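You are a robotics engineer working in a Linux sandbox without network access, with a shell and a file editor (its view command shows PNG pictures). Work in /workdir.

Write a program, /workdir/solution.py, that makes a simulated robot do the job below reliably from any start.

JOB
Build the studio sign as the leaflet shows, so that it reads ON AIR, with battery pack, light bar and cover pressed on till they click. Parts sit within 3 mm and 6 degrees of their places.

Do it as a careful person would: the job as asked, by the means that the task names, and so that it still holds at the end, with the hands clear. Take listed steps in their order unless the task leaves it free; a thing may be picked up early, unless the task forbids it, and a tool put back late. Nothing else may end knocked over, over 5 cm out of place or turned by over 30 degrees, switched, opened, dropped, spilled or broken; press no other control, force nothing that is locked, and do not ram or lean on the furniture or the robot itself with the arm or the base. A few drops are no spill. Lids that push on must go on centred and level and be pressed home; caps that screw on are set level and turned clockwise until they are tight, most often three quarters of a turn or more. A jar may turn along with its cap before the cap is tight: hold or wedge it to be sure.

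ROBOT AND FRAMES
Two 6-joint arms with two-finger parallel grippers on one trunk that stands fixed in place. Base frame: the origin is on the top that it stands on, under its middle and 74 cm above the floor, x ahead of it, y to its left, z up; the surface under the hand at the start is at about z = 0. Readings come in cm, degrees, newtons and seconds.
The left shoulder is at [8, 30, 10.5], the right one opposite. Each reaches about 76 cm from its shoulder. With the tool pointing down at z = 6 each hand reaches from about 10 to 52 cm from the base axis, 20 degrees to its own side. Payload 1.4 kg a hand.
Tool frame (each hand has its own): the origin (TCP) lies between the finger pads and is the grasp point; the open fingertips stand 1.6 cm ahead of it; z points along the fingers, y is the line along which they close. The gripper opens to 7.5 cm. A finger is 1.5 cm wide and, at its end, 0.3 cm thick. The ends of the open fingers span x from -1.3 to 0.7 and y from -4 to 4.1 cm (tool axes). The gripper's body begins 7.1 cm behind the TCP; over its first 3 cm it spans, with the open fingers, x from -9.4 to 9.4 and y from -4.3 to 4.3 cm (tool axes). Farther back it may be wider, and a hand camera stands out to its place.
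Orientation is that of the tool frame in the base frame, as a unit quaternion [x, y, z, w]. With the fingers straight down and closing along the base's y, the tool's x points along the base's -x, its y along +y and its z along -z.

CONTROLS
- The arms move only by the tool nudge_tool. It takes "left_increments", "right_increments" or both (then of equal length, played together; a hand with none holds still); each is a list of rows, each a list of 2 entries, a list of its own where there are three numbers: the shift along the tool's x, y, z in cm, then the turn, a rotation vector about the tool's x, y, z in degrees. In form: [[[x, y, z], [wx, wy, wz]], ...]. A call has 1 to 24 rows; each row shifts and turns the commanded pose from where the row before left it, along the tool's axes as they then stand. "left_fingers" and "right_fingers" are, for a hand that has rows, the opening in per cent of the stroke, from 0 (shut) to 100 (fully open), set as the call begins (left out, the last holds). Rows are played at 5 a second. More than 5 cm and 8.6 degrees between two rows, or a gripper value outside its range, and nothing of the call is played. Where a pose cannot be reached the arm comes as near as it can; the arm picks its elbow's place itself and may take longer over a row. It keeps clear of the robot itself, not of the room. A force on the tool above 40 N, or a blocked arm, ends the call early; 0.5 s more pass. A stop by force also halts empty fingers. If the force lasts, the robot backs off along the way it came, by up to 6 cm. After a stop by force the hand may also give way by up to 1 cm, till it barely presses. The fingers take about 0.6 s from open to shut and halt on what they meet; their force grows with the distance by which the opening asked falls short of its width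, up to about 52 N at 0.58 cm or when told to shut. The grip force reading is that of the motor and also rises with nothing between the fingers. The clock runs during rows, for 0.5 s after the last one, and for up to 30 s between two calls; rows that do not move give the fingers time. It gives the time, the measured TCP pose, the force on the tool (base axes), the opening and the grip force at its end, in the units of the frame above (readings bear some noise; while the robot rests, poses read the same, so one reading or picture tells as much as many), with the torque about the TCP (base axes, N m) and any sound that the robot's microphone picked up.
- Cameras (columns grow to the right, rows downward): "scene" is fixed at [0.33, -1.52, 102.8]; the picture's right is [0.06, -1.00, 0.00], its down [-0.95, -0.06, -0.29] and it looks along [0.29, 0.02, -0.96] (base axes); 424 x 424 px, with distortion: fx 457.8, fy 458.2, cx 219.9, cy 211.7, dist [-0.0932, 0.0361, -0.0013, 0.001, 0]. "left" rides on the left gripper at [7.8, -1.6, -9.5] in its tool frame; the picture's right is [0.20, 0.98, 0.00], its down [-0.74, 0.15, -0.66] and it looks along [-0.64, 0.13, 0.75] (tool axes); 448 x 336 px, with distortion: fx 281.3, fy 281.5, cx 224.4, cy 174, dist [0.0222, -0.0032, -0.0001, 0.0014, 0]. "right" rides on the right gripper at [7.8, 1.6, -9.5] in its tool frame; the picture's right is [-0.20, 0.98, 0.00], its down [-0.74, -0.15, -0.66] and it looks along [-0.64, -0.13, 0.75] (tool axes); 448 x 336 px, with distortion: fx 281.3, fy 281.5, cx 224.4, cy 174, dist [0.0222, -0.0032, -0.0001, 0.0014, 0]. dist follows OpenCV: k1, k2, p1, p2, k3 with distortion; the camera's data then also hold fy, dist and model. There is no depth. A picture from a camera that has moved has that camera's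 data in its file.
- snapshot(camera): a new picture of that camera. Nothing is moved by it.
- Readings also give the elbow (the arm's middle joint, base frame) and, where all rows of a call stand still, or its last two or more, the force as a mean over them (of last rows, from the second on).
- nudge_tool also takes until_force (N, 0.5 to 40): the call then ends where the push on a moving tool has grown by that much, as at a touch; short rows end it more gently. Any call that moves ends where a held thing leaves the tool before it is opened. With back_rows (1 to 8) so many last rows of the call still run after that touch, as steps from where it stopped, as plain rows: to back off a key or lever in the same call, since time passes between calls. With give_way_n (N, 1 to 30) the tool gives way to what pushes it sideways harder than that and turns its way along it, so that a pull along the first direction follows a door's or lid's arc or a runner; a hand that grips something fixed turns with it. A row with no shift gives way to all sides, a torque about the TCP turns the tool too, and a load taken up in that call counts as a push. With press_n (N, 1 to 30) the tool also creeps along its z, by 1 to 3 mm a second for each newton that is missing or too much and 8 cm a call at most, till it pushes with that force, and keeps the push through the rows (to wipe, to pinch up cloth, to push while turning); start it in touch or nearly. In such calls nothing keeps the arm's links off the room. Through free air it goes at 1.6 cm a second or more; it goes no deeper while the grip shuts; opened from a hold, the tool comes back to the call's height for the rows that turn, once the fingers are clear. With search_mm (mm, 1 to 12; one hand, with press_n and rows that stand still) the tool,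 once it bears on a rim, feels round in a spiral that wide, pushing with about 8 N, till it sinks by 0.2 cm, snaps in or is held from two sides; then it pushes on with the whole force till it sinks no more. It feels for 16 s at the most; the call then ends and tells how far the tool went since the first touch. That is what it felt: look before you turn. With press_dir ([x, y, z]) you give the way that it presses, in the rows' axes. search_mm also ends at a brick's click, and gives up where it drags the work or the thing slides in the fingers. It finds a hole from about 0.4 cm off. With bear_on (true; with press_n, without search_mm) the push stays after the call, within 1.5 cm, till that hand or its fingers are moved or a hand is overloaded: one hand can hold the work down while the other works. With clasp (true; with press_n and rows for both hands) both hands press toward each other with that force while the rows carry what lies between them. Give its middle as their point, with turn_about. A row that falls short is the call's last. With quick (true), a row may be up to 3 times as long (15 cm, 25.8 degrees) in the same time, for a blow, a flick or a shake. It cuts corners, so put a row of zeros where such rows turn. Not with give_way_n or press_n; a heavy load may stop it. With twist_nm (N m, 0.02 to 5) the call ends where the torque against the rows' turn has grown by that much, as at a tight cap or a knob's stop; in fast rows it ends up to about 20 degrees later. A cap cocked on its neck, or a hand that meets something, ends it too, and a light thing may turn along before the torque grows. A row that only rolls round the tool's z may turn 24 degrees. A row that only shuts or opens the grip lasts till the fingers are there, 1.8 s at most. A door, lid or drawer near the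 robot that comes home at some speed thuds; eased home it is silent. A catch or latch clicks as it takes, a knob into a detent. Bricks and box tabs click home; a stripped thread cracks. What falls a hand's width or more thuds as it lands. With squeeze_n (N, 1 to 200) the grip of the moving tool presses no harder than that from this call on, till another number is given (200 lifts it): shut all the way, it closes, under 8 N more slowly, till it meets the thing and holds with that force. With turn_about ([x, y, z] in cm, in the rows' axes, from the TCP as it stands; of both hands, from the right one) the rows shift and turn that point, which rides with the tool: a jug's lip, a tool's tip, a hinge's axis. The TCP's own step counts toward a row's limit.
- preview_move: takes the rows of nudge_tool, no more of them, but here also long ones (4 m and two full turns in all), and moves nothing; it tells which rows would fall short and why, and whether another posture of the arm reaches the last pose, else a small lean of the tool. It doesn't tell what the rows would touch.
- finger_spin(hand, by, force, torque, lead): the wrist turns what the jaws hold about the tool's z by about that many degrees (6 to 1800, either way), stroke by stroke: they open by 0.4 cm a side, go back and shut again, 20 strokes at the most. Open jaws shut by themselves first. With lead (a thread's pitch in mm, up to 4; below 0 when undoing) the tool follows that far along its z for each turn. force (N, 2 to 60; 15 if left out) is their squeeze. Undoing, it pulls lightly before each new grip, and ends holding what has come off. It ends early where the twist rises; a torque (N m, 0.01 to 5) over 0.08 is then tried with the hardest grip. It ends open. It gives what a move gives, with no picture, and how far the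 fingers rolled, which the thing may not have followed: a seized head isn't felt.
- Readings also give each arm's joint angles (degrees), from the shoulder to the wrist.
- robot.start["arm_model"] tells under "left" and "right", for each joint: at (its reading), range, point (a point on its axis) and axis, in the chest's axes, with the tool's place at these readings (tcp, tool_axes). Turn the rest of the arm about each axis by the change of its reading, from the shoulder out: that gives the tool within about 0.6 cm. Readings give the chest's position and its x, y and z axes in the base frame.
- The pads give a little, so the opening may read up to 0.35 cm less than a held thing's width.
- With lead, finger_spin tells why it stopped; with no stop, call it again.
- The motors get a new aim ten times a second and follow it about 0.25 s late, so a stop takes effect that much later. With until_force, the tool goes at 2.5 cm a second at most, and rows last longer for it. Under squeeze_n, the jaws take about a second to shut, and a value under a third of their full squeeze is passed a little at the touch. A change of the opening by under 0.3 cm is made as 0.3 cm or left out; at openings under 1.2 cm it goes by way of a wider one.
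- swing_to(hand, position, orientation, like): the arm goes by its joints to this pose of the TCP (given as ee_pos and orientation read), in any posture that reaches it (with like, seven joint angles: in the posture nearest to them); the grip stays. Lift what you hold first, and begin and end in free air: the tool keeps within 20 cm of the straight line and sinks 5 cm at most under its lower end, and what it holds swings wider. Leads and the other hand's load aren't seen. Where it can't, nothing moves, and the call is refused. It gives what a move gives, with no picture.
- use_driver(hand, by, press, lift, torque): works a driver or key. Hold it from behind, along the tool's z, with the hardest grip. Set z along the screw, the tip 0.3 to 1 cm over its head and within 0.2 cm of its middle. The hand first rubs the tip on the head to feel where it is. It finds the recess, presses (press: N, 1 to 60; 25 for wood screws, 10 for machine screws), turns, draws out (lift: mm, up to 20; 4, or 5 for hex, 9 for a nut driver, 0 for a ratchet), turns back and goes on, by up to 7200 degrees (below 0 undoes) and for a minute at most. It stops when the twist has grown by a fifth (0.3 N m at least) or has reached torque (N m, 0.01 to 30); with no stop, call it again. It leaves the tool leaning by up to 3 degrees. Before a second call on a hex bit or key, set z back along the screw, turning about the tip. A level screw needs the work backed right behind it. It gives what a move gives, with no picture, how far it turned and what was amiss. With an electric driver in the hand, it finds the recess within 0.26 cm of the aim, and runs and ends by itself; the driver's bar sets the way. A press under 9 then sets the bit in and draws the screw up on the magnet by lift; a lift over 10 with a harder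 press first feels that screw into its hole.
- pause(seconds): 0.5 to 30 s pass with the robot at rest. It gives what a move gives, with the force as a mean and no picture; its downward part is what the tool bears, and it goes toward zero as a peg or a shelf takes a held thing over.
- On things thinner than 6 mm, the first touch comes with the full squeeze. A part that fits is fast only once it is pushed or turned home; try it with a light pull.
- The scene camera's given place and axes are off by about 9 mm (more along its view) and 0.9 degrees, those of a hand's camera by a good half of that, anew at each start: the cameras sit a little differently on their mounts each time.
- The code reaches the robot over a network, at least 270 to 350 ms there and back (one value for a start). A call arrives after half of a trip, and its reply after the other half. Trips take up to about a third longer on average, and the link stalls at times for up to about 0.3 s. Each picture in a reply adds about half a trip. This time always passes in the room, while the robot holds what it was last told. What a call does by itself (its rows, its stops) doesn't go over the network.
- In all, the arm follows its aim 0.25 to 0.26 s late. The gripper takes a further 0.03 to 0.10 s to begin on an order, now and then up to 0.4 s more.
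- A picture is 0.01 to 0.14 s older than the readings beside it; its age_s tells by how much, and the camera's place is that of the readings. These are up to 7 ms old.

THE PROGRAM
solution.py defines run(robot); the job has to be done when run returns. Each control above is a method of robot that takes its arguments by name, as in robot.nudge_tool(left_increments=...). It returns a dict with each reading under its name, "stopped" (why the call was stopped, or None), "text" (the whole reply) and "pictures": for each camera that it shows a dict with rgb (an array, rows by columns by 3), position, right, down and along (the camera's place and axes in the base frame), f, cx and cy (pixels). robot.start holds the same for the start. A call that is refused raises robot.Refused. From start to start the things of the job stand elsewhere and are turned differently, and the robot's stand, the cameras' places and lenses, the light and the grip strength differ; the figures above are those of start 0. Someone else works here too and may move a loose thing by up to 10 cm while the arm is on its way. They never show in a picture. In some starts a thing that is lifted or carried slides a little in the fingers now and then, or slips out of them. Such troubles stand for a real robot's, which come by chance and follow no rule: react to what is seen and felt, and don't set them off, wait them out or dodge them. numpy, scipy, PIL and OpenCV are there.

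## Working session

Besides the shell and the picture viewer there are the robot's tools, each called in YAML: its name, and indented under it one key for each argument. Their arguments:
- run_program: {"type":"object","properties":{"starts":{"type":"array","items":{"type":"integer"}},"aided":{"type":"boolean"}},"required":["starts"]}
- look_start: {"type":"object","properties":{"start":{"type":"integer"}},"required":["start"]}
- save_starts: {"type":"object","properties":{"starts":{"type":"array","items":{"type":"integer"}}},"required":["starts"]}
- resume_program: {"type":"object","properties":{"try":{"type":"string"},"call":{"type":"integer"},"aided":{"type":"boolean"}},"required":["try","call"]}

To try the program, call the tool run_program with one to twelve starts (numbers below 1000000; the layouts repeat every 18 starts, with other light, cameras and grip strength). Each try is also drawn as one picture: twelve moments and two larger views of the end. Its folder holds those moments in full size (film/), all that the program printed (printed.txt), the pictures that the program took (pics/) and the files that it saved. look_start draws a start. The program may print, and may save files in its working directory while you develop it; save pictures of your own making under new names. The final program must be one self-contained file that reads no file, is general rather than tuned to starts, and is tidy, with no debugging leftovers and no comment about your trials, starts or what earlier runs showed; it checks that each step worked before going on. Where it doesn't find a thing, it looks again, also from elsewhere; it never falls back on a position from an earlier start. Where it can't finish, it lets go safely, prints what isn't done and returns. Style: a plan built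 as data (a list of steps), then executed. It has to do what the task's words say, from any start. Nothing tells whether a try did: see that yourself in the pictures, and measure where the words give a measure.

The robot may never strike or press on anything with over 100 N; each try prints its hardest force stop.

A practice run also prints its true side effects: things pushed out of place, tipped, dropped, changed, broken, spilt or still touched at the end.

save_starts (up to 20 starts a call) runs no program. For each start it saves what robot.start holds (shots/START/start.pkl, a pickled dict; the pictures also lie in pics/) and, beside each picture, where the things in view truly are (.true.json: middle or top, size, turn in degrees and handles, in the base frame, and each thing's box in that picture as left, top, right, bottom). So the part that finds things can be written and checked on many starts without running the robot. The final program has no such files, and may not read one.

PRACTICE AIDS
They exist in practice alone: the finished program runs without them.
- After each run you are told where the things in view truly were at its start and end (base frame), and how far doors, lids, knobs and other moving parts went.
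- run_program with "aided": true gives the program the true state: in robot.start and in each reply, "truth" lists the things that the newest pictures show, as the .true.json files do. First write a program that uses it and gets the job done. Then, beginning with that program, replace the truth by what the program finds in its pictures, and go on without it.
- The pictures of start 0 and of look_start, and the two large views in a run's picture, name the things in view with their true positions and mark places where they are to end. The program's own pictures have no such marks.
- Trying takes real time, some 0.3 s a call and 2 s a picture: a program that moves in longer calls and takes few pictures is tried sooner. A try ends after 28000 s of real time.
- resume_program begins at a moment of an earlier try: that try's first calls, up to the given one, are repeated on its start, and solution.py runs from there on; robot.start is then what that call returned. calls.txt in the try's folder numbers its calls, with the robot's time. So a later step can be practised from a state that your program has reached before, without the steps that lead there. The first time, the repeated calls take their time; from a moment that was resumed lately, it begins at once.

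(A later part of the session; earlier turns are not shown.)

```bash
cd /workdir && cat src/g_arm.py src/h_world.py
```

```text
# ---------------------------------------------------------------- arms

class Trouble(Exception):
    """Something did not go as planned; the step may be tried again."""


BACKLASH = np.array([0.175, 0.1, 0.05, 0.07, 0.14, 0.05])


class Calibration:
    """A Kalman filter over where the robot stands on the site and how far each joint is off its reading.

    Its state: the stand (x, y, turn), then for each arm six lasting offsets and six that fade as the arm moves.
    """

    LASTING = {"left": slice(3, 9), "right": slice(15, 21)}
    FADING = {"left": slice(9, 15), "right": slice(21, 27)}
    WANDER, FADE_TRAVEL = 0.3, 35.0
    MODEL_ERROR = np.diag([0.01, 0.01, 0.01, 0.03, 0.03, 0.03]) ** 2

    def __init__(self, stand):
        self.stand = stand
        self.state = np.zeros(27)
        self.covariance = np.diag([1.2, 1.2, 1.0] + ([1.6, 1.0, 1.0, 2.7, 2.5, 2.7] + [self.WANDER] * 6) * 2) ** 2

    def forget(self, side):
        self.covariance[self.LASTING[side], self.LASTING[side]] += np.eye(6)

    def base(self):
        return shift(*self.state[:2], 0) @ pose(rot(Z, self.state[2])) @ self.stand

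    def offsets(self, side):
        return self.state[self.LASTING[side]] + self.state[self.FADING[side]]

    def forward(self, side, q):
        T, chain = forward(side, q + self.offsets(side))
        return self.base() @ T, apply(self.base(), chain)

    def inverse(self, side, T):
        return inverse(side, inv(self.base()) @ T) - self.offsets(side)

    def moved(self, side, change):
        keep = np.ones(27)
        keep[self.FADING[side]] = math.exp(-np.linalg.norm(change * JOINT_LEVER) / self.FADE_TRAVEL)
        self.state *= keep
        self.covariance = self.covariance * np.outer(keep, keep) + np.diag((1 - keep ** 2) * self.WANDER ** 2)
        self.covariance[self.FADING[side], self.FADING[side]] += np.diag(np.minimum(np.abs(change), BACKLASH) ** 2 / 4)

    def jacobian(self, side, q, pivot):
        """The hand's twist about pivot for a change of the state."""
        J = np.zeros((6, 27))
        J[:2, :2] = np.eye(2)
        J[:, 2] = np.append(np.radians(np.cross(Z, pivot - (*self.state[:2], 0))), Z)
        T = self.forward(side, np.vstack([q, q + 0.01 * np.eye(6)]))[0]
        J[:, self.LASTING[side]] = J[:, self.FADING[side]] = np.column_stack(
            [untwist(A @ inv(T[0]), pivot) for A in T[1:]]) / 0.01
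        return J

    def uncertainty(self, side, q, pivot):
        J = self.jacobian(side, q, pivot)
        return J @ self.covariance @ J.T + self.MODEL_ERROR

    def learn(self, side, q, pivot, H, g):
        """Takes in normal equations for the hand's twist about pivot."""
        J = self.jacobian(side, q, pivot)
        expected = H + H @ self.uncertainty(side, q, pivot) @ H + 1e-3 * np.eye(6)
        self.covariance = self.covariance * np.clip(g @ np.linalg.solve(expected, g) / 15, 1, 6)
        soften = np.linalg.inv(np.eye(6) + H @ self.MODEL_ERROR)
        self.covariance = np.linalg.inv(np.linalg.inv(self.covariance) + J.T @ soften @ H @ J)
        self.state += self.covariance @ J.T @ soften @ g


STILL = [[0, 0, 0], [0, 0, 0]]
JOINT_STIFFNESS = np.array([1.4, 1.4, 1.4, 0.175, 0.175, 0.175])
JOINT_JITTER = np.array([0.08, 0.25, 0.2, 0.14, 0.14, 0.14])


def friction_band(q):
    return np.array([0.36, max(0.5, 0.031 * wrist_radius(q)), 1.0, 0.74, 0.76, 0.68])


class Arm:
    """One arm. Its joints stick until the command leads them by a certain band, so every move adds that lead."""

    def __init__(self, robot, side, calibration):
        self.robot, self.side, self.calibration = robot, side, calibration
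        self.mount = nominal_mount(side)
        self.part, self.hold, self.grasp, self.hitch = None, None, None, None
        self.clicked = False
        self.lead, self.heading, self.bias = np.zeros((3, 6))
        self.q = np.delete(robot.start[side + "_joint angles"], 2)
        self.read(robot.start)

    def band(self):
        return friction_band(self.q) + BACKLASH

    def drag(self, T):
        """The joints' friction (N) against lowering the tool from a pose."""
        above, below = self.joints(np.array([T, shift(0, 0, -0.1) @ T]))
        return 1000 * np.radians(np.abs(above - below)) @ (friction_band(above) * JOINT_STIFFNESS)

    def note(self, motors):
        """Takes in the motors' angles; the links follow them with some play."""
        q = np.clip(self.q, motors - BACKLASH, motors + BACKLASH)
        self.calibration.moved(self.side, q - self.q)
        self.lead = self.lead - (q - self.q)
        self.q = q

    def read(self, reply):
        self.reply = reply
        q = np.delete(reply[self.side + "_joint angles"], 2)
        T = pose(Rotation.from_quat(reply[self.side + "_orientation"]).as_matrix(), reply[self.side + "_ee_pos"])
        weight = np.array([4, 4, 4, 0.5, 0.5, 0.5])
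        A = weight[:, None] * joint_jacobian(self.side, q)
        miss = weight * untwist(T @ inv(forward(self.side, q)[0]), T[:3, 3])
        self.note(q + np.linalg.solve(A.T @ A + np.eye(6), A.T @ miss))
        self.opening = reply[self.side + "_opening"]

    def pose(self):
        return self.calibration.forward(self.side, self.q)[0]

    def joints(self, T):
        return self.calibration.inverse(self.side, T)

    def nudge(self, rows, opening=None, **options):
        if opening is not None:
            options[self.side + "_fingers"] = float(np.clip(100 * opening / STROKE, 0, 100))
        self.read(self.robot.nudge_tool(**{self.side + "_increments": rows}, **options))
        self.hitch = self.reply["stopped"] or ("out of reach" if "out of reach" in self.reply["text"] else None)
        if self.hitch:
            self.lead, self.heading = np.zeros(6), np.zeros(6)
        self.clicked = self.clicked or any(sound in str(self.reply.get("heard")) for sound in ("snap", "click"))
        if self.part is not None and ("left the tool" in (self.hitch or "")
                                      or self.opening < self.grasp.width - min(0.8, 0.6 * self.grasp.width)):
            part, self.part = self.part, None
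            part.lose(self.pose() @ self.hold)
            raise Trouble(f"the {part.name} slipped out of the {self.side} hand")

    def command(self, aims, **options):
        """Plays rows that take the joints' command through the aims; tells whether all of them were played."""
        dense = [self.q + self.lead]
        for aim in aims:
            distance, angle = gap(*forward(self.side, np.array([dense[-1], aim]))[0])
            dense += list(np.linspace(dense[-1], aim, 1 + max(1, math.ceil(max(distance / 4.7, angle / 8.2))))[1:])
        for batch in np.array_split(np.arange(1, len(dense)), math.ceil((len(dense) - 1) / 24)):
            T = forward(self.side, np.array(dense[batch[0] - 1:batch[-1] + 1]))[0]
            steps = [inv(A) @ B for A, B in zip(T, T[1:])]
            self.lead = self.lead + dense[batch[-1]] - dense[batch[0] - 1]
            self.nudge([[S[:3, 3].tolist(), rotvec(S[:3, :3]).tolist()] for S in steps], **options)
            if self.hitch:
                return False
        return True

    def follow(self, postures, touching=False, bias=None):
        """Takes the joints through the postures; a bias makes the tool bear on what it touches.

        In free air, whatever lead remains is known to be the band.
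        """
        aims, before, band = [], self.q + self.bias * (bias is not None), self.band()
        self.bias = np.zeros(6) if bias is None else bias
        for q in np.array(postures) + self.bias:
            self.heading = np.where(np.abs(q - before) > 0.01, np.sign(q - before), self.heading)
            aims.append(q + self.heading * band)
            before = q
        done = self.command(aims + aims[-1:])
        if not touching and bias is None:
            self.lead = self.heading * self.band()
        return done

    def sweep(self, corners, speed=3.2, **options):
        """Runs along a path in joint space, starting and ending gently."""
        line = np.vstack([self.q] + [joint_line(a, b, 0.5) for a, b in zip([self.q] + corners[1:], corners[1:])])
        T = forward(self.side, line)[0]
        cost = [max(d / speed, a / (2.1 * speed), 1e-6) for d, a in (gap(A, B) for A, B in zip(T, T[1:]))]
        clock = np.append(0, np.cumsum(cost))
        n = math.ceil(clock[-1] + 2.5)
        pace = np.minimum(np.minimum(np.arange(1, n + 1) / 2, np.arange(n, 0, -1) / 3.5), 1)
        ticks = np.cumsum(pace) / pace.sum() * clock[-1]
        return self.follow(np.column_stack([np.interp(ticks, clock, joint) for joint in line.T]), **options)

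    def slide(self, *goals, step=0.7, start=None, **options):
        """Takes the tool along straight lines."""
        tools = [self.pose() if start is None else start]
        for goal in goals:
            distance, angle = gap(tools[-1], goal)
            n = max(1, math.ceil(max(distance / step, angle / (4 * step))))
            tools += [blend(tools[-1], goal, (i + 1) / n) for i in range(n)]
        postures = self.joints(np.array(tools[1:]))
        if leeway(postures).min() < -2:
            raise Trouble("a straight move is out of reach")
        if not self.follow(postures, **options):
            raise Trouble(f"the {self.side} arm was stopped: {self.hitch}")

    def settle(self, goal, points, tolerance, tries=5):
        """Brings points (tool frame) to where the goal pose has them, moving as few joints as will do."""
        for attempt in range(tries + 1):
            T = self.calibration.forward(self.side, np.vstack([self.q, self.q + 0.01 * np.eye(6)]))[0]
            places = np.array([apply(A, points).ravel() for A in T])
            miss = apply(goal, points).ravel() - places[0]
            error = np.linalg.norm(miss.reshape(-1, 3), axis=1).max()
            if error < tolerance or attempt == tries:
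                return error
            J = (places[1:] - places[0]).T / 0.01
            options = []
            for used in lattice(*[(0, 1)] * 6)[1:]:
                change = np.linalg.lstsq(J * used, miss, rcond=None)[0] * used
                jitter = JOINT_JITTER * used * np.where(change * self.heading > 0, 0.6, 1)
                options.append((((miss - J @ change) ** 2).sum() + ((J * jitter) ** 2).sum(), change))
            self.follow([self.q + min(options, key=lambda option: option[0])[1]])

    def jacobian(self, point):
        return self.calibration.jacobian(self.side, self.q, apply(self.pose(), point))[:, Calibration.LASTING[self.side]]

    def bias_for(self, point, force):
        """The lead of the joints' command that makes a point (tool frame) bear with a force (N)."""
        return np.degrees(np.array(force) @ self.jacobian(point)[:3] / 100) / JOINT_STIFFNESS

    def push(self, point, forces):
        """Bears on what the tool touches at a point (tool frame) with each of the forces (N) in turn."""
        yielding = np.linalg.solve(self.jacobian(point), np.append(unit(np.sum(forces, 0)), (0, 0, 0)))
        self.heading = np.zeros(6)
        leads = self.bias_for(point, forces) + np.clip(2 * yielding, -1, 1) * self.band()
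        return self.command(np.clip(self.q + leads, JOINT_LOW - 2, JOINT_HIGH + 2))

    def relax(self):
        self.heading = np.zeros(6)
        self.command([self.q + self.lead / 2, self.q])

    def fingers(self, opening, **options):
        self.nudge([STILL], opening, **options)

    def boxes(self, q=None):
        """The arm as obstacles."""
        T, chain = self.calibration.forward(self.side, self.q if q is None else q)
        return gripper_boxes(T, self.mount, self.opening) + link_boxes(chain)


# ---------------------------------------------------------------- the work space and travel through it

BOARD = box((-BOARD_HALF[0], -BOARD_HALF[1], -1), (*BOARD_HALF, BOARD_TOP))
PLINTH = box((PLINTH_X - PLINTH_HALF[0], -PLINTH_HALF[1], 0), (PLINTH_X + PLINTH_HALF[0], PLINTH_HALF[1], PLINTH_TOP))
PANEL_CLIPS, COVER_RESTS = shift(0, -18.3, BOARD_TOP), shift(0, -29.5, 1.4)
HOLDERS = ([box((-0.76, -0.99, 0), (0.76, 0.99, POST_TOP), shift(PANEL_X, s * 11.81, 0)) for s in (-1, 1)]
           + [box((-0.34, -0.34, 0), (0.34, 0.34, PIN_TOP), shift(PANEL_X, s * PIN_Y, 0)) for s in (-1, 1)]
           + [box((-1.21, -2.31, BOARD_TOP), (1.21, 2.31, SOCKET_TOP), shift(x, y, 0)) for x, y in SOCKETS]
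           + [box((x - 0.9, -1.3, 0), (x + 0.9, 1.3, 2), PANEL_CLIPS) for x in (-7.5, 7.5)]
           + [box((x - 0.6, -3.1, -0.8), (x + 0.6, 3.1, 0), COVER_RESTS) for x in (-9, 9)])
LEAFLET, LEAFLET_HALF = pose(rot(Y, 27), (16, 0, 0)), 21
NEIGHBOURS = [box((36, -150, 0), (50, 150, 100)), box((7.3, 37, 0), (18, 120, 7.5)), box((14, 52, 0), (40, 120, 28)),
              box((-16, -62, 0), (14, -38, 15))]
FEET = [box((-5.5, -5.5, 0), (5.5, 5.5, 1)), box((-4, -4, 0), (4, 4, 6))] + [
    box((2, y - 10.5, 0), (10, y + 10.5, 1)) for y in (-FOOT_Y, FOOT_Y)]
MAST = box((-2.5, -2.5, 0), (2.5, 2.5, 120))
PARKED = np.array([-80.0, -18, 96, 78, 90, 0])
ABOVE_LOOSE_THINGS = 8.0


class World:
    """The arms, the parts and all that stands in the way, in the frame of the site."""

    def __init__(self, robot, parts):
        self.calibration = Calibration(np.eye(4))
        self.arms = {side: Arm(robot, side, self.calibration) for side in SIDE}
        self.parts = {part.name: part for part in parts}
        self.surroundings = []

    def other(self, arm):
        return self.arms["left" if arm.side == "right" else "right"]

    def free_arms(self):
        return [arm for arm in self.arms.values() if arm.part is None]

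    def on_bench(self, point):
        """Tells whether a point lies on the stretch of the table between the robot and the wall."""
        return apply(inv(self.calibration.base()), point)[0] > 0 and point[0] < 32 and abs(point[1]) < 58

    def holder(self, part):
        return next((arm for arm in self.arms.values() if arm.part is part), None)

    def standing(self, skip=()):
        """The parts whose places are known and that no hand holds."""
        return [part for part in self.parts.values() if part.pose is not None and not self.holder(part) and part not in skip]

    def obstacles(self, skip=()):
        base = self.calibration.base()
        return ([BOARD, PLINTH] + HOLDERS + self.surroundings + [(base @ T, half) for T, half in FEET + [MAST]]
                + [(part.pose @ T, half) for part in self.standing(skip) for T, half in part.boxes])

    def rooted(self, arm):
        """What an arm leaves in the way even when it is parked, with the berth that the robot gives it."""
        return [(T, half + 1.2) for T, half in arm.boxes(PARKED)[7:10]]

    def balls(self, arm, postures, opening, load=None):
        """Centres and radii of the balls that fill the hand, its load (balls in the tool frame) and the arm."""
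        T, chain = self.calibration.forward(arm.side, postures)
        hand = gripper_balls(arm.mount, opening)
        hand = hand if load is None else np.vstack([hand, load])
        links, radii = link_balls(chain)
        centres = hand[:, :3] @ T[:, :3, :3].transpose(0, 2, 1) + T[:, None, :3, 3]
        return np.concatenate([centres, links], 1), np.append(hand[:, 3], radii), T

    def own_clearance(self, arm, centres, radii):
        """The gap between a hand and its own arm's foot and upper arm."""
        hand, upper = centres[:, :-11], centres[:, -11:-8]
        foot = apply(self.calibration.base(), [(FOOT_X, SIDE[arm.side] * FOOT_Y, z) for z in (3, 9)])
        own = np.concatenate([upper, np.broadcast_to(foot, (len(centres), 2, 3))], 1)
        return (np.linalg.norm(hand[:, :, None] - own[:, None], axis=3) - radii[:-11, None] - 6).min((1, 2))

    def room(self, arm, postures, opening, obstacles, load=None):
        centres, radii, _ = self.balls(arm, postures, opening, load)
        return np.minimum(clearance(centres, radii, obstacles, 6), self.own_clearance(arm, centres, radii))

    def margin(self, arm, q):
        spread = self.calibration.uncertainty(arm.side, q, self.calibration.forward(arm.side, q)[0][:3, 3])
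        return 1.3 + 1.3 * math.sqrt(np.linalg.eigvalsh(spread[:3, :3])[-1])

    def load(self, arm):
        if arm.part is None:
            return None
        return carried(arm.hold, arm.part.balls)

    def route(self, arm, goal):
        """A path that keeps its distance and, but for its ends, stays above the loose things; None if there is none."""
        other = self.other(arm)
        obstacles, load = self.obstacles() + other.boxes(), self.load(arm)
        if other.part is not None:
            obstacles += [(other.pose() @ other.hold @ T, half) for T, half in other.part.boxes]
        margin = self.margin(arm, goal)

        def measure(postures):
            centres, radii, T = self.balls(arm, postures, arm.opening, load)
            room = np.minimum(clearance(centres, radii, obstacles, margin + 0.1), self.own_clearance(arm, centres, radii))
            return room, (centres[..., 2] - radii).min(1), T[:, :3, 3]

        ends = np.array([arm.q, goal])
        end_room, end_low, end_place = measure(ends)

        def is_free(postures):
            room, low, place = measure(postures)
            away = np.linalg.norm((postures[:, None] - ends) * JOINT_LEVER, axis=2)
            aside = np.linalg.norm((place[:, None] - end_place)[..., :2], axis=2)
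            return ((leeway(postures) >= min(2, leeway(ends).min() - 1))
                    & (room >= np.minimum(margin, (end_room - 0.15 + 0.15 * away).min(1)))
                    & (low >= np.minimum(ABOVE_LOOSE_THINGS, (end_low - 1.5 + 0.7 * aside).min(1))))

        return find_path(arm.q, goal, is_free)

    def way(self, arm, goal, make_way=True):
        """A path to a posture, or None; the other arm makes way if it must and may."""
        if leeway(goal) < -2:
            return None
        other = self.other(arm)
        may_move = make_way and np.abs(other.q - PARKED).max() > 5
        centres, radii, _ = self.balls(arm, goal[None], arm.opening, self.load(arm))
        crowded = may_move and clearance(centres, radii, other.boxes(), table=-math.inf)[0] < 4
        path = None if crowded else self.route(arm, goal)
        if path is None and may_move:
            self.travel(other, PARKED, False)
            path = self.route(arm, goal)
        return path

    def go_along(self, arm, path):
        if not arm.sweep(path, 3.4 if arm.part is None else 2.6):
            raise Trouble(f"the {arm.side} arm was stopped on its way: {arm.hitch}")

    def travel(self, arm, goal, make_way=True):
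        path = self.way(arm, goal, make_way)
        if path is None:
            raise Trouble(f"no free way for the {arm.side} arm")
        self.go_along(arm, path)

    def park(self):
        for arm in self.arms.values():
            if np.abs(arm.q - PARKED).max() > 5:
                self.travel(arm, PARKED)
```

```bash
cd /workdir && cat src/i_eyes.py src/j_plan.py
```

```text
# ---------------------------------------------------------------- looking

def corners(obstacle):
    T, half = obstacle
    return apply(T, lattice(*[(-h, h) for h in half]))


def blueness(rgb):
    r, g, b = np.moveaxis(rgb, -1, 0)
    return np.clip((np.minimum(b - r, 2 * (g - r)) / (r + g + b + 10) - 0.03) / 0.04, -1, 1)


def find_board(view):
    """The board's pose in the frame of the view, from its colour; None if nothing like it is seen."""
    xs, ys = np.arange(-5, 80, 0.5), np.arange(-85, 85, 0.5)
    pixels = view.project(lattice(xs, ys, [BOARD_TOP])).reshape(len(xs), len(ys), 2)
    top_view = (view.lookup(blueness(view.rgb), pixels) * view.lookup(view.free, pixels)).astype(np.float32)
    best = (1500, None)
    for turn in range(-20, 21, 2):
        local = lattice(np.arange(-22, 22.1, 0.5), np.arange(-42, 42.1, 0.5), [0]) @ rot(Z, turn)
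        beyond = (np.abs(local[:, :2]) - BOARD_HALF).max(1)
        plinth = (np.abs(local[:, :2] - (PLINTH_X, 0)) < PLINTH_HALF).all(1)
        template = np.where(plinth, -1, np.where(beyond < 0, 1, -1.0 * (beyond < 3))).reshape(89, 169)
        match = cv2.matchTemplate(top_view, template.astype(np.float32), cv2.TM_CCORR)
        i, j = np.unravel_index(match.argmax(), match.shape)
        if match[i, j] > best[0]:
            best = (match[i, j], pose(rot(Z, turn), (xs[i] + 22, ys[j] + 42, 0)))
    return best[1]


def tool_orientations():
    return np.array([rot(Z, turn) @ rot(Y, pitch) @ rot(X, roll) @ DOWN
                     for turn in range(0, 360, 15) for pitch in range(-42, 43, 12) for roll in range(-40, 41, 20)])


ORIENTATIONS = tool_orientations()
SURPRISE = np.diag([0.2, 0.2, 0.2, 0.25, 0.25, 0.25]) ** 2


class Eyes:
    """Takes pictures, ties them to the site and finds places to look from."""

    def __init__(self, robot, world):
        self.robot, self.world = robot, world
        self.scene_pose = None

    def picture(self, camera):
        return View(self.robot.snapshot(camera=camera)["pictures"][camera], camera)

    def occluders(self, skip=()):
        return [(SITE, np.eye(4))] + [(part.shape, part.pose) for part in self.world.standing(skip)] + [
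            (arm.part.shape, arm.pose() @ arm.hold) for arm in self.world.arms.values()
            if arm.part is not None and arm.part not in skip]

    def hide_arms(self, view, arms, grow):
        for arm in arms:
            boxes = arm.boxes()
            hulls = [apply(arm.pose(), hull) for hull in finger_hulls(arm.opening)]
            view.free = view.free & ~cover(view, hulls + [corners(b) for b in boxes[:4] + boxes[7:]], grow)

    def match_site(self, view, pivot, covariance):
        others = self.occluders()[1:]
        return match_edges(lambda motion: edge_samples([view], SITE, np.eye(4), [(shape, motion @ T) for shape, T in others],
                                                       motion), pivot, covariance)

    def find_site(self):
        """Finds the board in the scene picture, and from it where the robot stands."""
        view = self.picture("scene")
        self.hide_arms(view, self.world.arms.values(), 4)
        board = find_board(view)
        if board is None:
            raise Trouble("the work board is not to be seen")
        given = view.T
        view.T = inv(board) @ given
        motion, _, fit = self.match_site(view, np.zeros(3), np.diag([1, 1, 0.7, 0.7, 0.7, 1.5]) ** 2)
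        view.T = inv(motion) @ view.T
        if fit.mean() < 0.3:
            raise Trouble("the work board is not clearly seen")
        self.scene_pose = view.T
        board = given @ inv(view.T)
        ray = board[:3, 3] - given[:3, 3]
        middle = given[:3, 3] - ray * given[2, 3] / ray[2]
        self.world.calibration.stand = inv(pose(rot(Z, rotvec(board[:3, :3])[2]), middle))
        return view

    def scene(self):
        view = self.picture("scene")
        view.T = self.scene_pose
        self.hide_arms(view, self.world.arms.values(), 2)
        return view

    def calibrate_mount(self, arm):
        shots = []
        for opening in (4.5, 2.0, STROKE):
            arm.fingers(opening)
            shots.append((self.picture(arm.side), arm.opening))
        arm.mount, fit = fit_mount(arm.side, shots)
        return fit

    def look(self, arm):
        """A picture of the arm's camera, placed by the edges of the site, which also calibrates the arm."""
        view = self.picture(arm.side)
        arm.note(inverse(arm.side, view.T @ inv(nominal_mount(arm.side))))
        view.arm = arm
        view.T = arm.pose() @ arm.mount
        view.free = view.frame & ~gripper_mask(view, arm.mount, arm.opening)
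        self.hide_arms(view, [self.world.other(arm)], 2)
        self.register(view)
        return view

    def register(self, view):
        """Learns from the site's edges in a view where its arm really is. A poor match calls for a wider search."""
        arm, calibration = view.arm, self.world.calibration
        pivot, doubt = arm.pose()[:3, 3], calibration.uncertainty(arm.side, arm.q, arm.pose()[:3, 3])
        spread = doubt + SURPRISE
        motion, samples, fit = self.match_site(view, pivot, spread)
        view.fit = 0
        if len(fit) > 250 and fit.mean() < 0.6:
            wider = self.match_site(view, pivot, spread + 25 * SURPRISE)
            if wider[2].mean() > max(0.62, fit.mean() + 0.1):
                motion, samples, fit = wider
                spread = spread + 25 * SURPRISE
                calibration.forget(arm.side)
        if len(fit) < 20 or fit.mean() < (0.45 if np.trace(doubt[:3, :3]) < 1 else 0.62):
            return
        _, points, tangents = samples[0]
        axis = np.abs(tangents).argmax(1)
        sound = np.array([fit[axis == k].sum() > 3 + 0.33 * (axis == k).sum() for k in range(3)])[axis]
        if sound.sum() >= max(15, len(sound) / 2):
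            _, H, g, _ = fit_motion([(view, points[sound], tangents[sound])], pivot, spread, (2, 2), motion)
            calibration.learn(arm.side, arm.q, pivot, H, -g)
            view.T, view.fit = arm.pose() @ arm.mount, fit.mean()

    def fit_part(self, part, place, views, covariance):
        """The pose near place that best suits the views, and how well it does (0 to 1)."""
        others = self.occluders([part])
        motion, _, fit = match_edges(lambda motion: edge_samples(views, part.shape, place, others, motion),
                                     apply(place, part.middle), covariance)
        return motion @ place, fit.mean()

    def measure_held(self, arm, views, slack):
        """Corrects where the part sits in the hand; slack is how far (cm) it may have slid between the pads."""
        tool, hold = arm.pose(), arm.grasp.between_pads(arm.hold)
        lever = apply(hold, arm.part.middle) - (0, 0, 0.5)
        spread = np.diag([slack, 0.04, slack, 0.5, 1 + 8 * slack, 0.5]) ** 2
        J = np.kron(np.eye(2), tool[:3, :3]) @ np.block([[np.eye(3), np.radians(np.cross(np.eye(3), lever)).T],
                                                         [np.zeros((3, 3)), np.eye(3)]])
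        place, fit = self.fit_part(arm.part, tool @ hold, views, J @ spread @ J.T)
        if fit > 0.3:
            arm.hold = inv(tool) @ place
        return fit

    def in_sight(self, eye, points, skip=(), screens=()):
        """The share of the points that nothing known hides from the eye."""
        hidden = screened(list(screens) + self.world.surroundings, points, eye)
        for shape, T in self.occluders(skip):
            hidden |= shape.hides(T, points, eye)
        return 1 - hidden.mean()

    def vantages(self, arms, points, distance, dislike, skip=(), keep_clear=()):
        """Arms and postures that show the points, the best first; dislike rates lines of sight (unit vectors, n by 3)."""
        target, obstacles, found = np.mean(points, 0), self.world.obstacles() + list(keep_clear), []
        for arm in arms:
            costs, postures = [], []
            for scale, column, row in lattice((0.75, 1, 1.25, 1.6, 2.1), (-0.2, 0, 0.2), (-0.18, -0.38)):
                sight = ORIENTATIONS @ arm.mount[:3, :3] @ unit((column, row, 1))
                T = np.tile(np.eye(4), (len(sight), 1, 1))
                T[:, :3, :3] = ORIENTATIONS
                T[:, :3, 3] = target - scale * distance * sight - ORIENTATIONS @ arm.mount[:3, 3]
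                q = arm.joints(T)
                usable = (leeway(q) > 3) & (T[:, 2, 3] > ABOVE_LOOSE_THINGS + 1.6)
                local = ((points - T[:, None, :3, 3]) @ ORIENTATIONS - arm.mount[:3, 3]) @ arm.mount[:3, :3]
                u, v = local[..., 0] / local[..., 2], local[..., 1] / local[..., 2]
                framed = (np.abs(u) < 0.72) & (v > -0.56) & ((v < -0.06) | (np.abs(u) < 0.15) & (v < 0.3))
                cost = (dislike(sight) + 2.5 * abs(math.log(scale)) + 2 * abs(column) + 4 * (1 - framed.mean(1))
                        + np.linalg.norm((q - arm.q) * JOINT_LEVER, axis=1) / 80)
                costs.append(cost[usable])
                postures.append(q[usable])
            costs, postures = np.concatenate(costs), np.vstack(postures)
            mine = []
            for batch in np.array_split(np.argsort(costs), 1 + len(costs) // 200):
                if not len(batch) or len(mine) >= 12 and costs[batch[0]] > sorted(c for c, _, _ in mine)[4] or len(mine) > 80:
                    break
                centres, radii, T = self.world.balls(arm, postures[batch], STROKE)
                room = self.world.room(arm, postures[batch], STROKE, obstacles)
                for k in np.flatnonzero(((centres[..., 2] - radii).min(1) > ABOVE_LOOSE_THINGS)
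                                        & (room > self.world.margin(arm, postures[batch[0]]) + 0.3)):
                    q = postures[batch[k]]
                    if all(np.abs(q - other).max() > 10 for _, _, other in mine):
                        seen = self.in_sight(apply(T[k], arm.mount[:3, 3]), points, skip, keep_clear)
                        mine.append((costs[batch[k]] + 6 * (1 - seen), arm, q))
            found += mine
        return [(arm, q) for _, arm, q in sorted(found, key=lambda option: option[0])]

    def go_to_see(self, arms, points, distance, dislike, skip=(), keep_clear=()):
        """Takes one of the arms, which must be empty, to where it sees the points well; None if none can get there."""
        tried = []
        for arm, q in self.vantages(arms, points, distance, dislike, skip, keep_clear):
            if len(tried) < 4 and all(other is not arm or np.abs(q - before).max() > 20 for other, before in tried):
                tried.append((arm, q))
                path = self.world.way(arm, q, not keep_clear)
                if path:
                    self.world.go_along(arm, path)
                    if arm.opening < STROKE - 0.4:
                        arm.fingers(STROKE)
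                    return arm
        return None


# ---------------------------------------------------------------- choosing hands and grasps

LIFT, RELEASE_GAP = 3.0, 1.0
APPROACH_GAP = 2.4
PICK_STYLES = ((APPROACH_GAP, 0, 0), (1.3, 0, 1.5), (1.3, 6, 5), (1.3, -6, 5), (1.1, 12, 10), (1.1, -12, 10))
ATTITUDES = [np.eye(3)] + [rot(axis, angle) for axis in (X, Y) for angle in (-90, 90)]
MEETING_TURNS = Rotation.random(1500, random_state=1).as_matrix()
MEETING_PLACES = lattice((24, 31), (-9, 0, 9), (21, 28))


def stand_off(part, grasp):
    """How far the hand goes back from a grasp until its fingertips are well clear of the part."""
    return apply(inv(grasp.T), part.shape.corners)[:, 2].min().clip(-4.5, 0) * -1 + 3.6


class Option:
    """One way of doing a move, with its cost."""

    def __init__(self, cost, arm, grasp, **details):
        self.cost, self.arm, self.grasp, self.lean = cost, arm, grasp, np.eye(4)
        self.__dict__.update(details)


def cheapest(options):
    return min(options, key=lambda option: option.cost, default=None)


class Planner:
    """Works out which hand takes a part, how, and whether it must be set down or handed over on its way."""

    def __init__(self, world):
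        self.world = world
        self.rooted = None

    def strain(self, arm, tools):
        """A cost for each run of tool poses (..., k, 4, 4); infinite where one is out of reach."""
        spare = leeway(arm.joints(tools)).min(-1)
        return np.where(spare > 2, 12 / np.maximum(spare, 2), np.inf)

    def tightness(self, arm, tools, opening, obstacles):
        """A cost for poses that lead away from a part, the first of them at the part; infinite where one collides."""
        centres, radii, _ = self.world.balls(arm, arm.joints(tools), opening)
        radii = radii + 0.4 * (radii > 1.5)
        obstacles = obstacles + self.rooted[self.world.other(arm).side]
        room = np.minimum(clearance(centres, radii, obstacles, 2), self.world.own_clearance(arm, centres, radii))
        return math.inf if room.min() < 0.1 or room[-1] < 0.4 else 1.2 / (room[1:].min() + 0.15)

    def ways_in(self, part, grasp, place, lean=np.eye(4)):
        back = stand_off(part, grasp)
        return np.array([place @ grasp.T @ lean @ shift(0, 0, -d) for d in (0, 1, (1 + back) / 2, back)])

    def pick(self, arm, part, grasp, place, obstacles, styles=PICK_STYLES):
        """The grasp as an option, with a narrower opening or a sideways lean if the room calls for it."""
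        if (place @ grasp.T)[2, 2] > -0.3:
            return None
        best = None
        for extra, angle, penalty in styles:
            if best and grasp.cost + penalty > best.cost:
                break
            opening = min(STROKE, grasp.width + extra)
            lean = turn_at(rot(X, angle), FINGERTIP) @ shift(0, 0, -opening / 2 * math.sin(math.radians(abs(angle))))
            tools = self.ways_in(part, grasp, place, lean)
            cost = grasp.cost + penalty + self.strain(arm, np.vstack([tools, [shift(0, 0, LIFT) @ tools[0]]]))
            if np.isfinite(cost):
                cost += self.tightness(arm, tools, opening, obstacles)
            if cost < (best.cost if best else math.inf):
                best = Option(cost, arm, grasp, opening=opening, lean=lean)
        return best

    def put(self, arm, part, grasp, place, rise, obstacles):
        """The cost of lowering the part onto a place from rise above it, letting go and drawing back."""
        down = np.array([shift(0, 0, h) @ place @ grasp.T for h in (0, 1, rise / 2, rise)])
        away = self.ways_in(part, grasp, place)
        cost = grasp.cost + self.strain(arm, np.vstack([down, away]))
        if np.isfinite(cost):
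            cost += max(0, arm.drag(down[-1]) - 8) / 2
        for tools, opening in ((away, grasp.width + RELEASE_GAP), (down, grasp.width)):
            if np.isfinite(cost):
                cost += self.tightness(arm, tools, opening, obstacles) / 2
        return cost

    def survey(self):
        self.rooted = {side: self.world.rooted(arm) for side, arm in self.world.arms.items()}

    def picks(self, part, place):
        self.survey()
        obstacles = self.world.obstacles([part])
        found = [self.pick(arm, part, grasp, place, obstacles) for arm in self.world.arms.values() for grasp in part.grasps]
        return [option for option in found if option]

    def seatings(self, part, holds=None):
        obstacles = self.world.obstacles([part])
        holds = holds or [(arm, grasp) for arm in self.world.arms.values() for grasp in part.grasps]
        found = [cheapest(Option(self.put(arm, part, grasp, seat, part.depth + 2, obstacles) + 1.5 * grasp.cost,
                                 arm, grasp, seat=seat) for seat in part.seats)
                 for arm, grasp in holds if grasp.T[2, 2] < -0.3]
        return [option for option in found if np.isfinite(option.cost)]

    def spots(self, part, attitude):
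        """Free places on the board or the table for the part, turned about the vertical from an attitude."""
        resting = pose(attitude) @ shift(-part.middle)
        resting[2, 3] -= apply(resting, part.shape.corners)[:, 2].min()
        reach = np.linalg.norm(apply(resting, part.shape.corners)[:, :2], axis=1).max()
        points = lattice(np.arange(-24, 12, 2.5), np.arange(-32, 33, 2.5))
        beyond = (np.abs(points) - BOARD_HALF).max(1)
        points = np.column_stack([points, np.where(beyond < 0, BOARD_TOP, 0)])[np.abs(beyond) > min(reach, 3.5) + 0.7]
        turns = np.array([pose(rot(Z, turn)) for turn in range(0, 360, 20)])
        places = np.array([shift(point) @ turns for point in points]).reshape(-1, 4, 4)
        feeler = np.unique(np.round(apply(resting, part.balls[:, :3]) * (1, 1, 0) / 1.5) * 1.5, axis=0) + (0, 0, 2.4)
        centres = feeler @ places[:, :3, :3].transpose(0, 2, 1) + places[:, None, :3, 3]
        obstacles = [b for b in self.world.obstacles([part]) if b is not BOARD]
        return places[clearance(centres, np.full(len(feeler), 2.3), obstacles) > 0] @ resting

    def relay(self, part, firsts, lasts, attitude=np.eye(3)):
        """The best of the first holds for setting the part down so that one of the last holds can take it up."""
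        places, obstacles = self.spots(part, attitude), self.world.obstacles([part])
        firsts, lasts = [sorted((o for o in options if attitude[2] @ o.grasp.T[:3, 2] < -0.3), key=lambda o: o.cost)[:14]
                         for options in (firsts, lasts)]
        if not (len(places) and firsts and lasts):
            return None
        tables = [np.array([o.cost + self.strain(o.arm, (places @ o.grasp.T @ shift(0, 0, -2))[:, None]) for o in options])
                  for options in (firsts, lasts)]
        hope = tables[0].min(0) + tables[1].min(0)
        best = None
        for k in np.argsort(hope)[:60]:
            if not hope[k] < (best.cost - 1.5 if best else math.inf):
                break
            first = cheapest(Option(firsts[i].cost + self.put(firsts[i].arm, part, firsts[i].grasp, places[k], LIFT, obstacles),
                                    firsts[i].arm, firsts[i].grasp) for i in np.argsort(tables[0][:, k])[:3])
            onward = [(lasts[i].cost, self.pick(lasts[i].arm, part, lasts[i].grasp, places[k], obstacles, PICK_STYLES[:1]))
                      for i in np.argsort(tables[1][:, k])[:3]]
            cost = first.cost + min([c + option.cost for c, option in onward if option], default=math.inf)
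            if cost < (best.cost if best else math.inf):
                best = Option(cost, first.arm, first.grasp, move="set down", place=places[k])
        return best

    def hand_gap(self, part, giver, taker):
        """The least gap between two hands on one part, while the one comes and the other leaves."""
        def hand(option, extra, back):
            return carried(option.grasp.T @ shift(0, 0, -back), gripper_balls(option.arm.mount, option.grasp.width + extra))

        holding, taking = hand(giver, 0, 0), hand(taker, 0, 0)
        return min([ball_gap(holding, hand(taker, APPROACH_GAP, back)) for back in (0, 2.5)]
                   + [ball_gap(taking, hand(giver, RELEASE_GAP, back)) for back in (0, 2.5)])

    def meeting(self, part, giver, taker, places, hope, obstacles):
        """The first of the places where both arms are clear of each other and of the room."""
        for k in np.argsort(hope)[:25]:
            if np.isinf(hope[k]):
                break
            tools = [self.ways_in(part, o.grasp, places[k])[[0, -1]] for o in (giver, taker)]
            if np.isinf(self.strain(giver.arm, tools[0]) + self.strain(taker.arm, tools[1])):
                continue
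            postures = [o.arm.joints(T) for o, T in zip((giver, taker), tools)]
            links = [link_boxes(self.world.calibration.forward(o.arm.side, q[0])[1]) for o, q in zip((giver, taker), postures)]
            if all(self.world.room(o.arm, q, o.grasp.width + 2, obstacles + other).min() > 2.5
                   for o, q, other in zip((giver, taker), postures, links[::-1])):
                return k
        return None

    def hand_over(self, part, givers, takers):
        """The best pair of holds, and a place in the air where the part can go from the one to the other."""
        places = np.tile(np.eye(4), (len(MEETING_PLACES), len(MEETING_TURNS), 1, 1))
        places[..., :3, :3] = MEETING_TURNS
        places[..., :3, 3] = MEETING_PLACES[:, None] - MEETING_TURNS @ part.middle
        places = (self.world.calibration.base() @ places).reshape(-1, 4, 4)
        obstacles, tables, best = self.world.obstacles([part]), {}, None

        def table(option):
            if option not in tables:
                tools = places @ option.grasp.T
                tables[option] = self.strain(option.arm, tools[:, None]) + 2 * (1 + tools[:, 2, 2]) ** 2
            return tables[option]

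        pairs = sorted(((a.cost + b.cost, a, b) for a in givers for b in takers if a.arm is not b.arm), key=lambda p: p[0])
        for cost, giver, taker in pairs[:1500]:
            if best and cost + 3 > best.cost:
                break
            between = self.hand_gap(part, giver, taker)
            if between > 0.5:
                hope = table(giver) + table(taker)
                cost += 2 / between
                if cost + hope.min() < (best.cost if best else math.inf):
                    k = self.meeting(part, giver, taker, places, hope, obstacles)
                    if k is not None and cost + hope[k] < (best.cost if best else math.inf):
                        best = Option(cost + hope[k], giver.arm, giver.grasp, move="hand over", place=places[k], taker=taker)
        return best

    def onward_holds(self, part, seatings):
        """All holds from which one more transfer should lead to a hold for seating."""
        found = []
        for arm in self.world.arms.values():
            takers = sorted((s for s in seatings if s.arm is not arm), key=lambda s: s.cost)[:6]
            for grasp in part.grasps:
                option = Option(grasp.cost + 4, arm, grasp)
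                hand = carried(grasp.T, gripper_balls(arm.mount, grasp.width + RELEASE_GAP))
                if (grasp.T[2, 2] < -0.6 and (hand[:, 2] - hand[:, 3]).min() > 0.2
                        or any(self.hand_gap(part, option, taker) > 0.6 for taker in takers)):
                    found.append(option)
        return found

    def next_move(self, part, holds):
        """Of the holds that the part may be in, the best, with what to do next: seat, set down or hand over."""
        self.survey()
        seatings = self.seatings(part)
        options = [Option(hold.cost + s.cost, s.arm, s.grasp, move="seat", seat=s.seat) for hold in holds
                   for s in ([s for s in seatings if (s.arm, s.grasp) == (hold.arm, hold.grasp)]
                             if hold.grasp in part.grasps else self.seatings(part, [(hold.arm, hold.grasp)]))]

        def consider(search, effort, lasts, *more):
            if holds and lasts and (cheapest(holds).cost + cheapest(lasts).cost + effort + 2
                                    < min([option.cost for option in options], default=math.inf)):
                option = search(part, holds, lasts, *more)
                if option:
                    option.cost += effort
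                    options.append(option)

        consider(self.relay, 4, seatings)
        consider(self.hand_over, 3, seatings)
        if not options:
            onward = self.onward_holds(part, seatings)
            consider(self.relay, 4, onward, max(ATTITUDES, key=lambda R: R[2] @ part.pose[2, :3]))
            consider(self.hand_over, 3, onward)
        if not options:
            raise Trouble(f"no way to take the {part.name} to its place")
        return cheapest(options)
```

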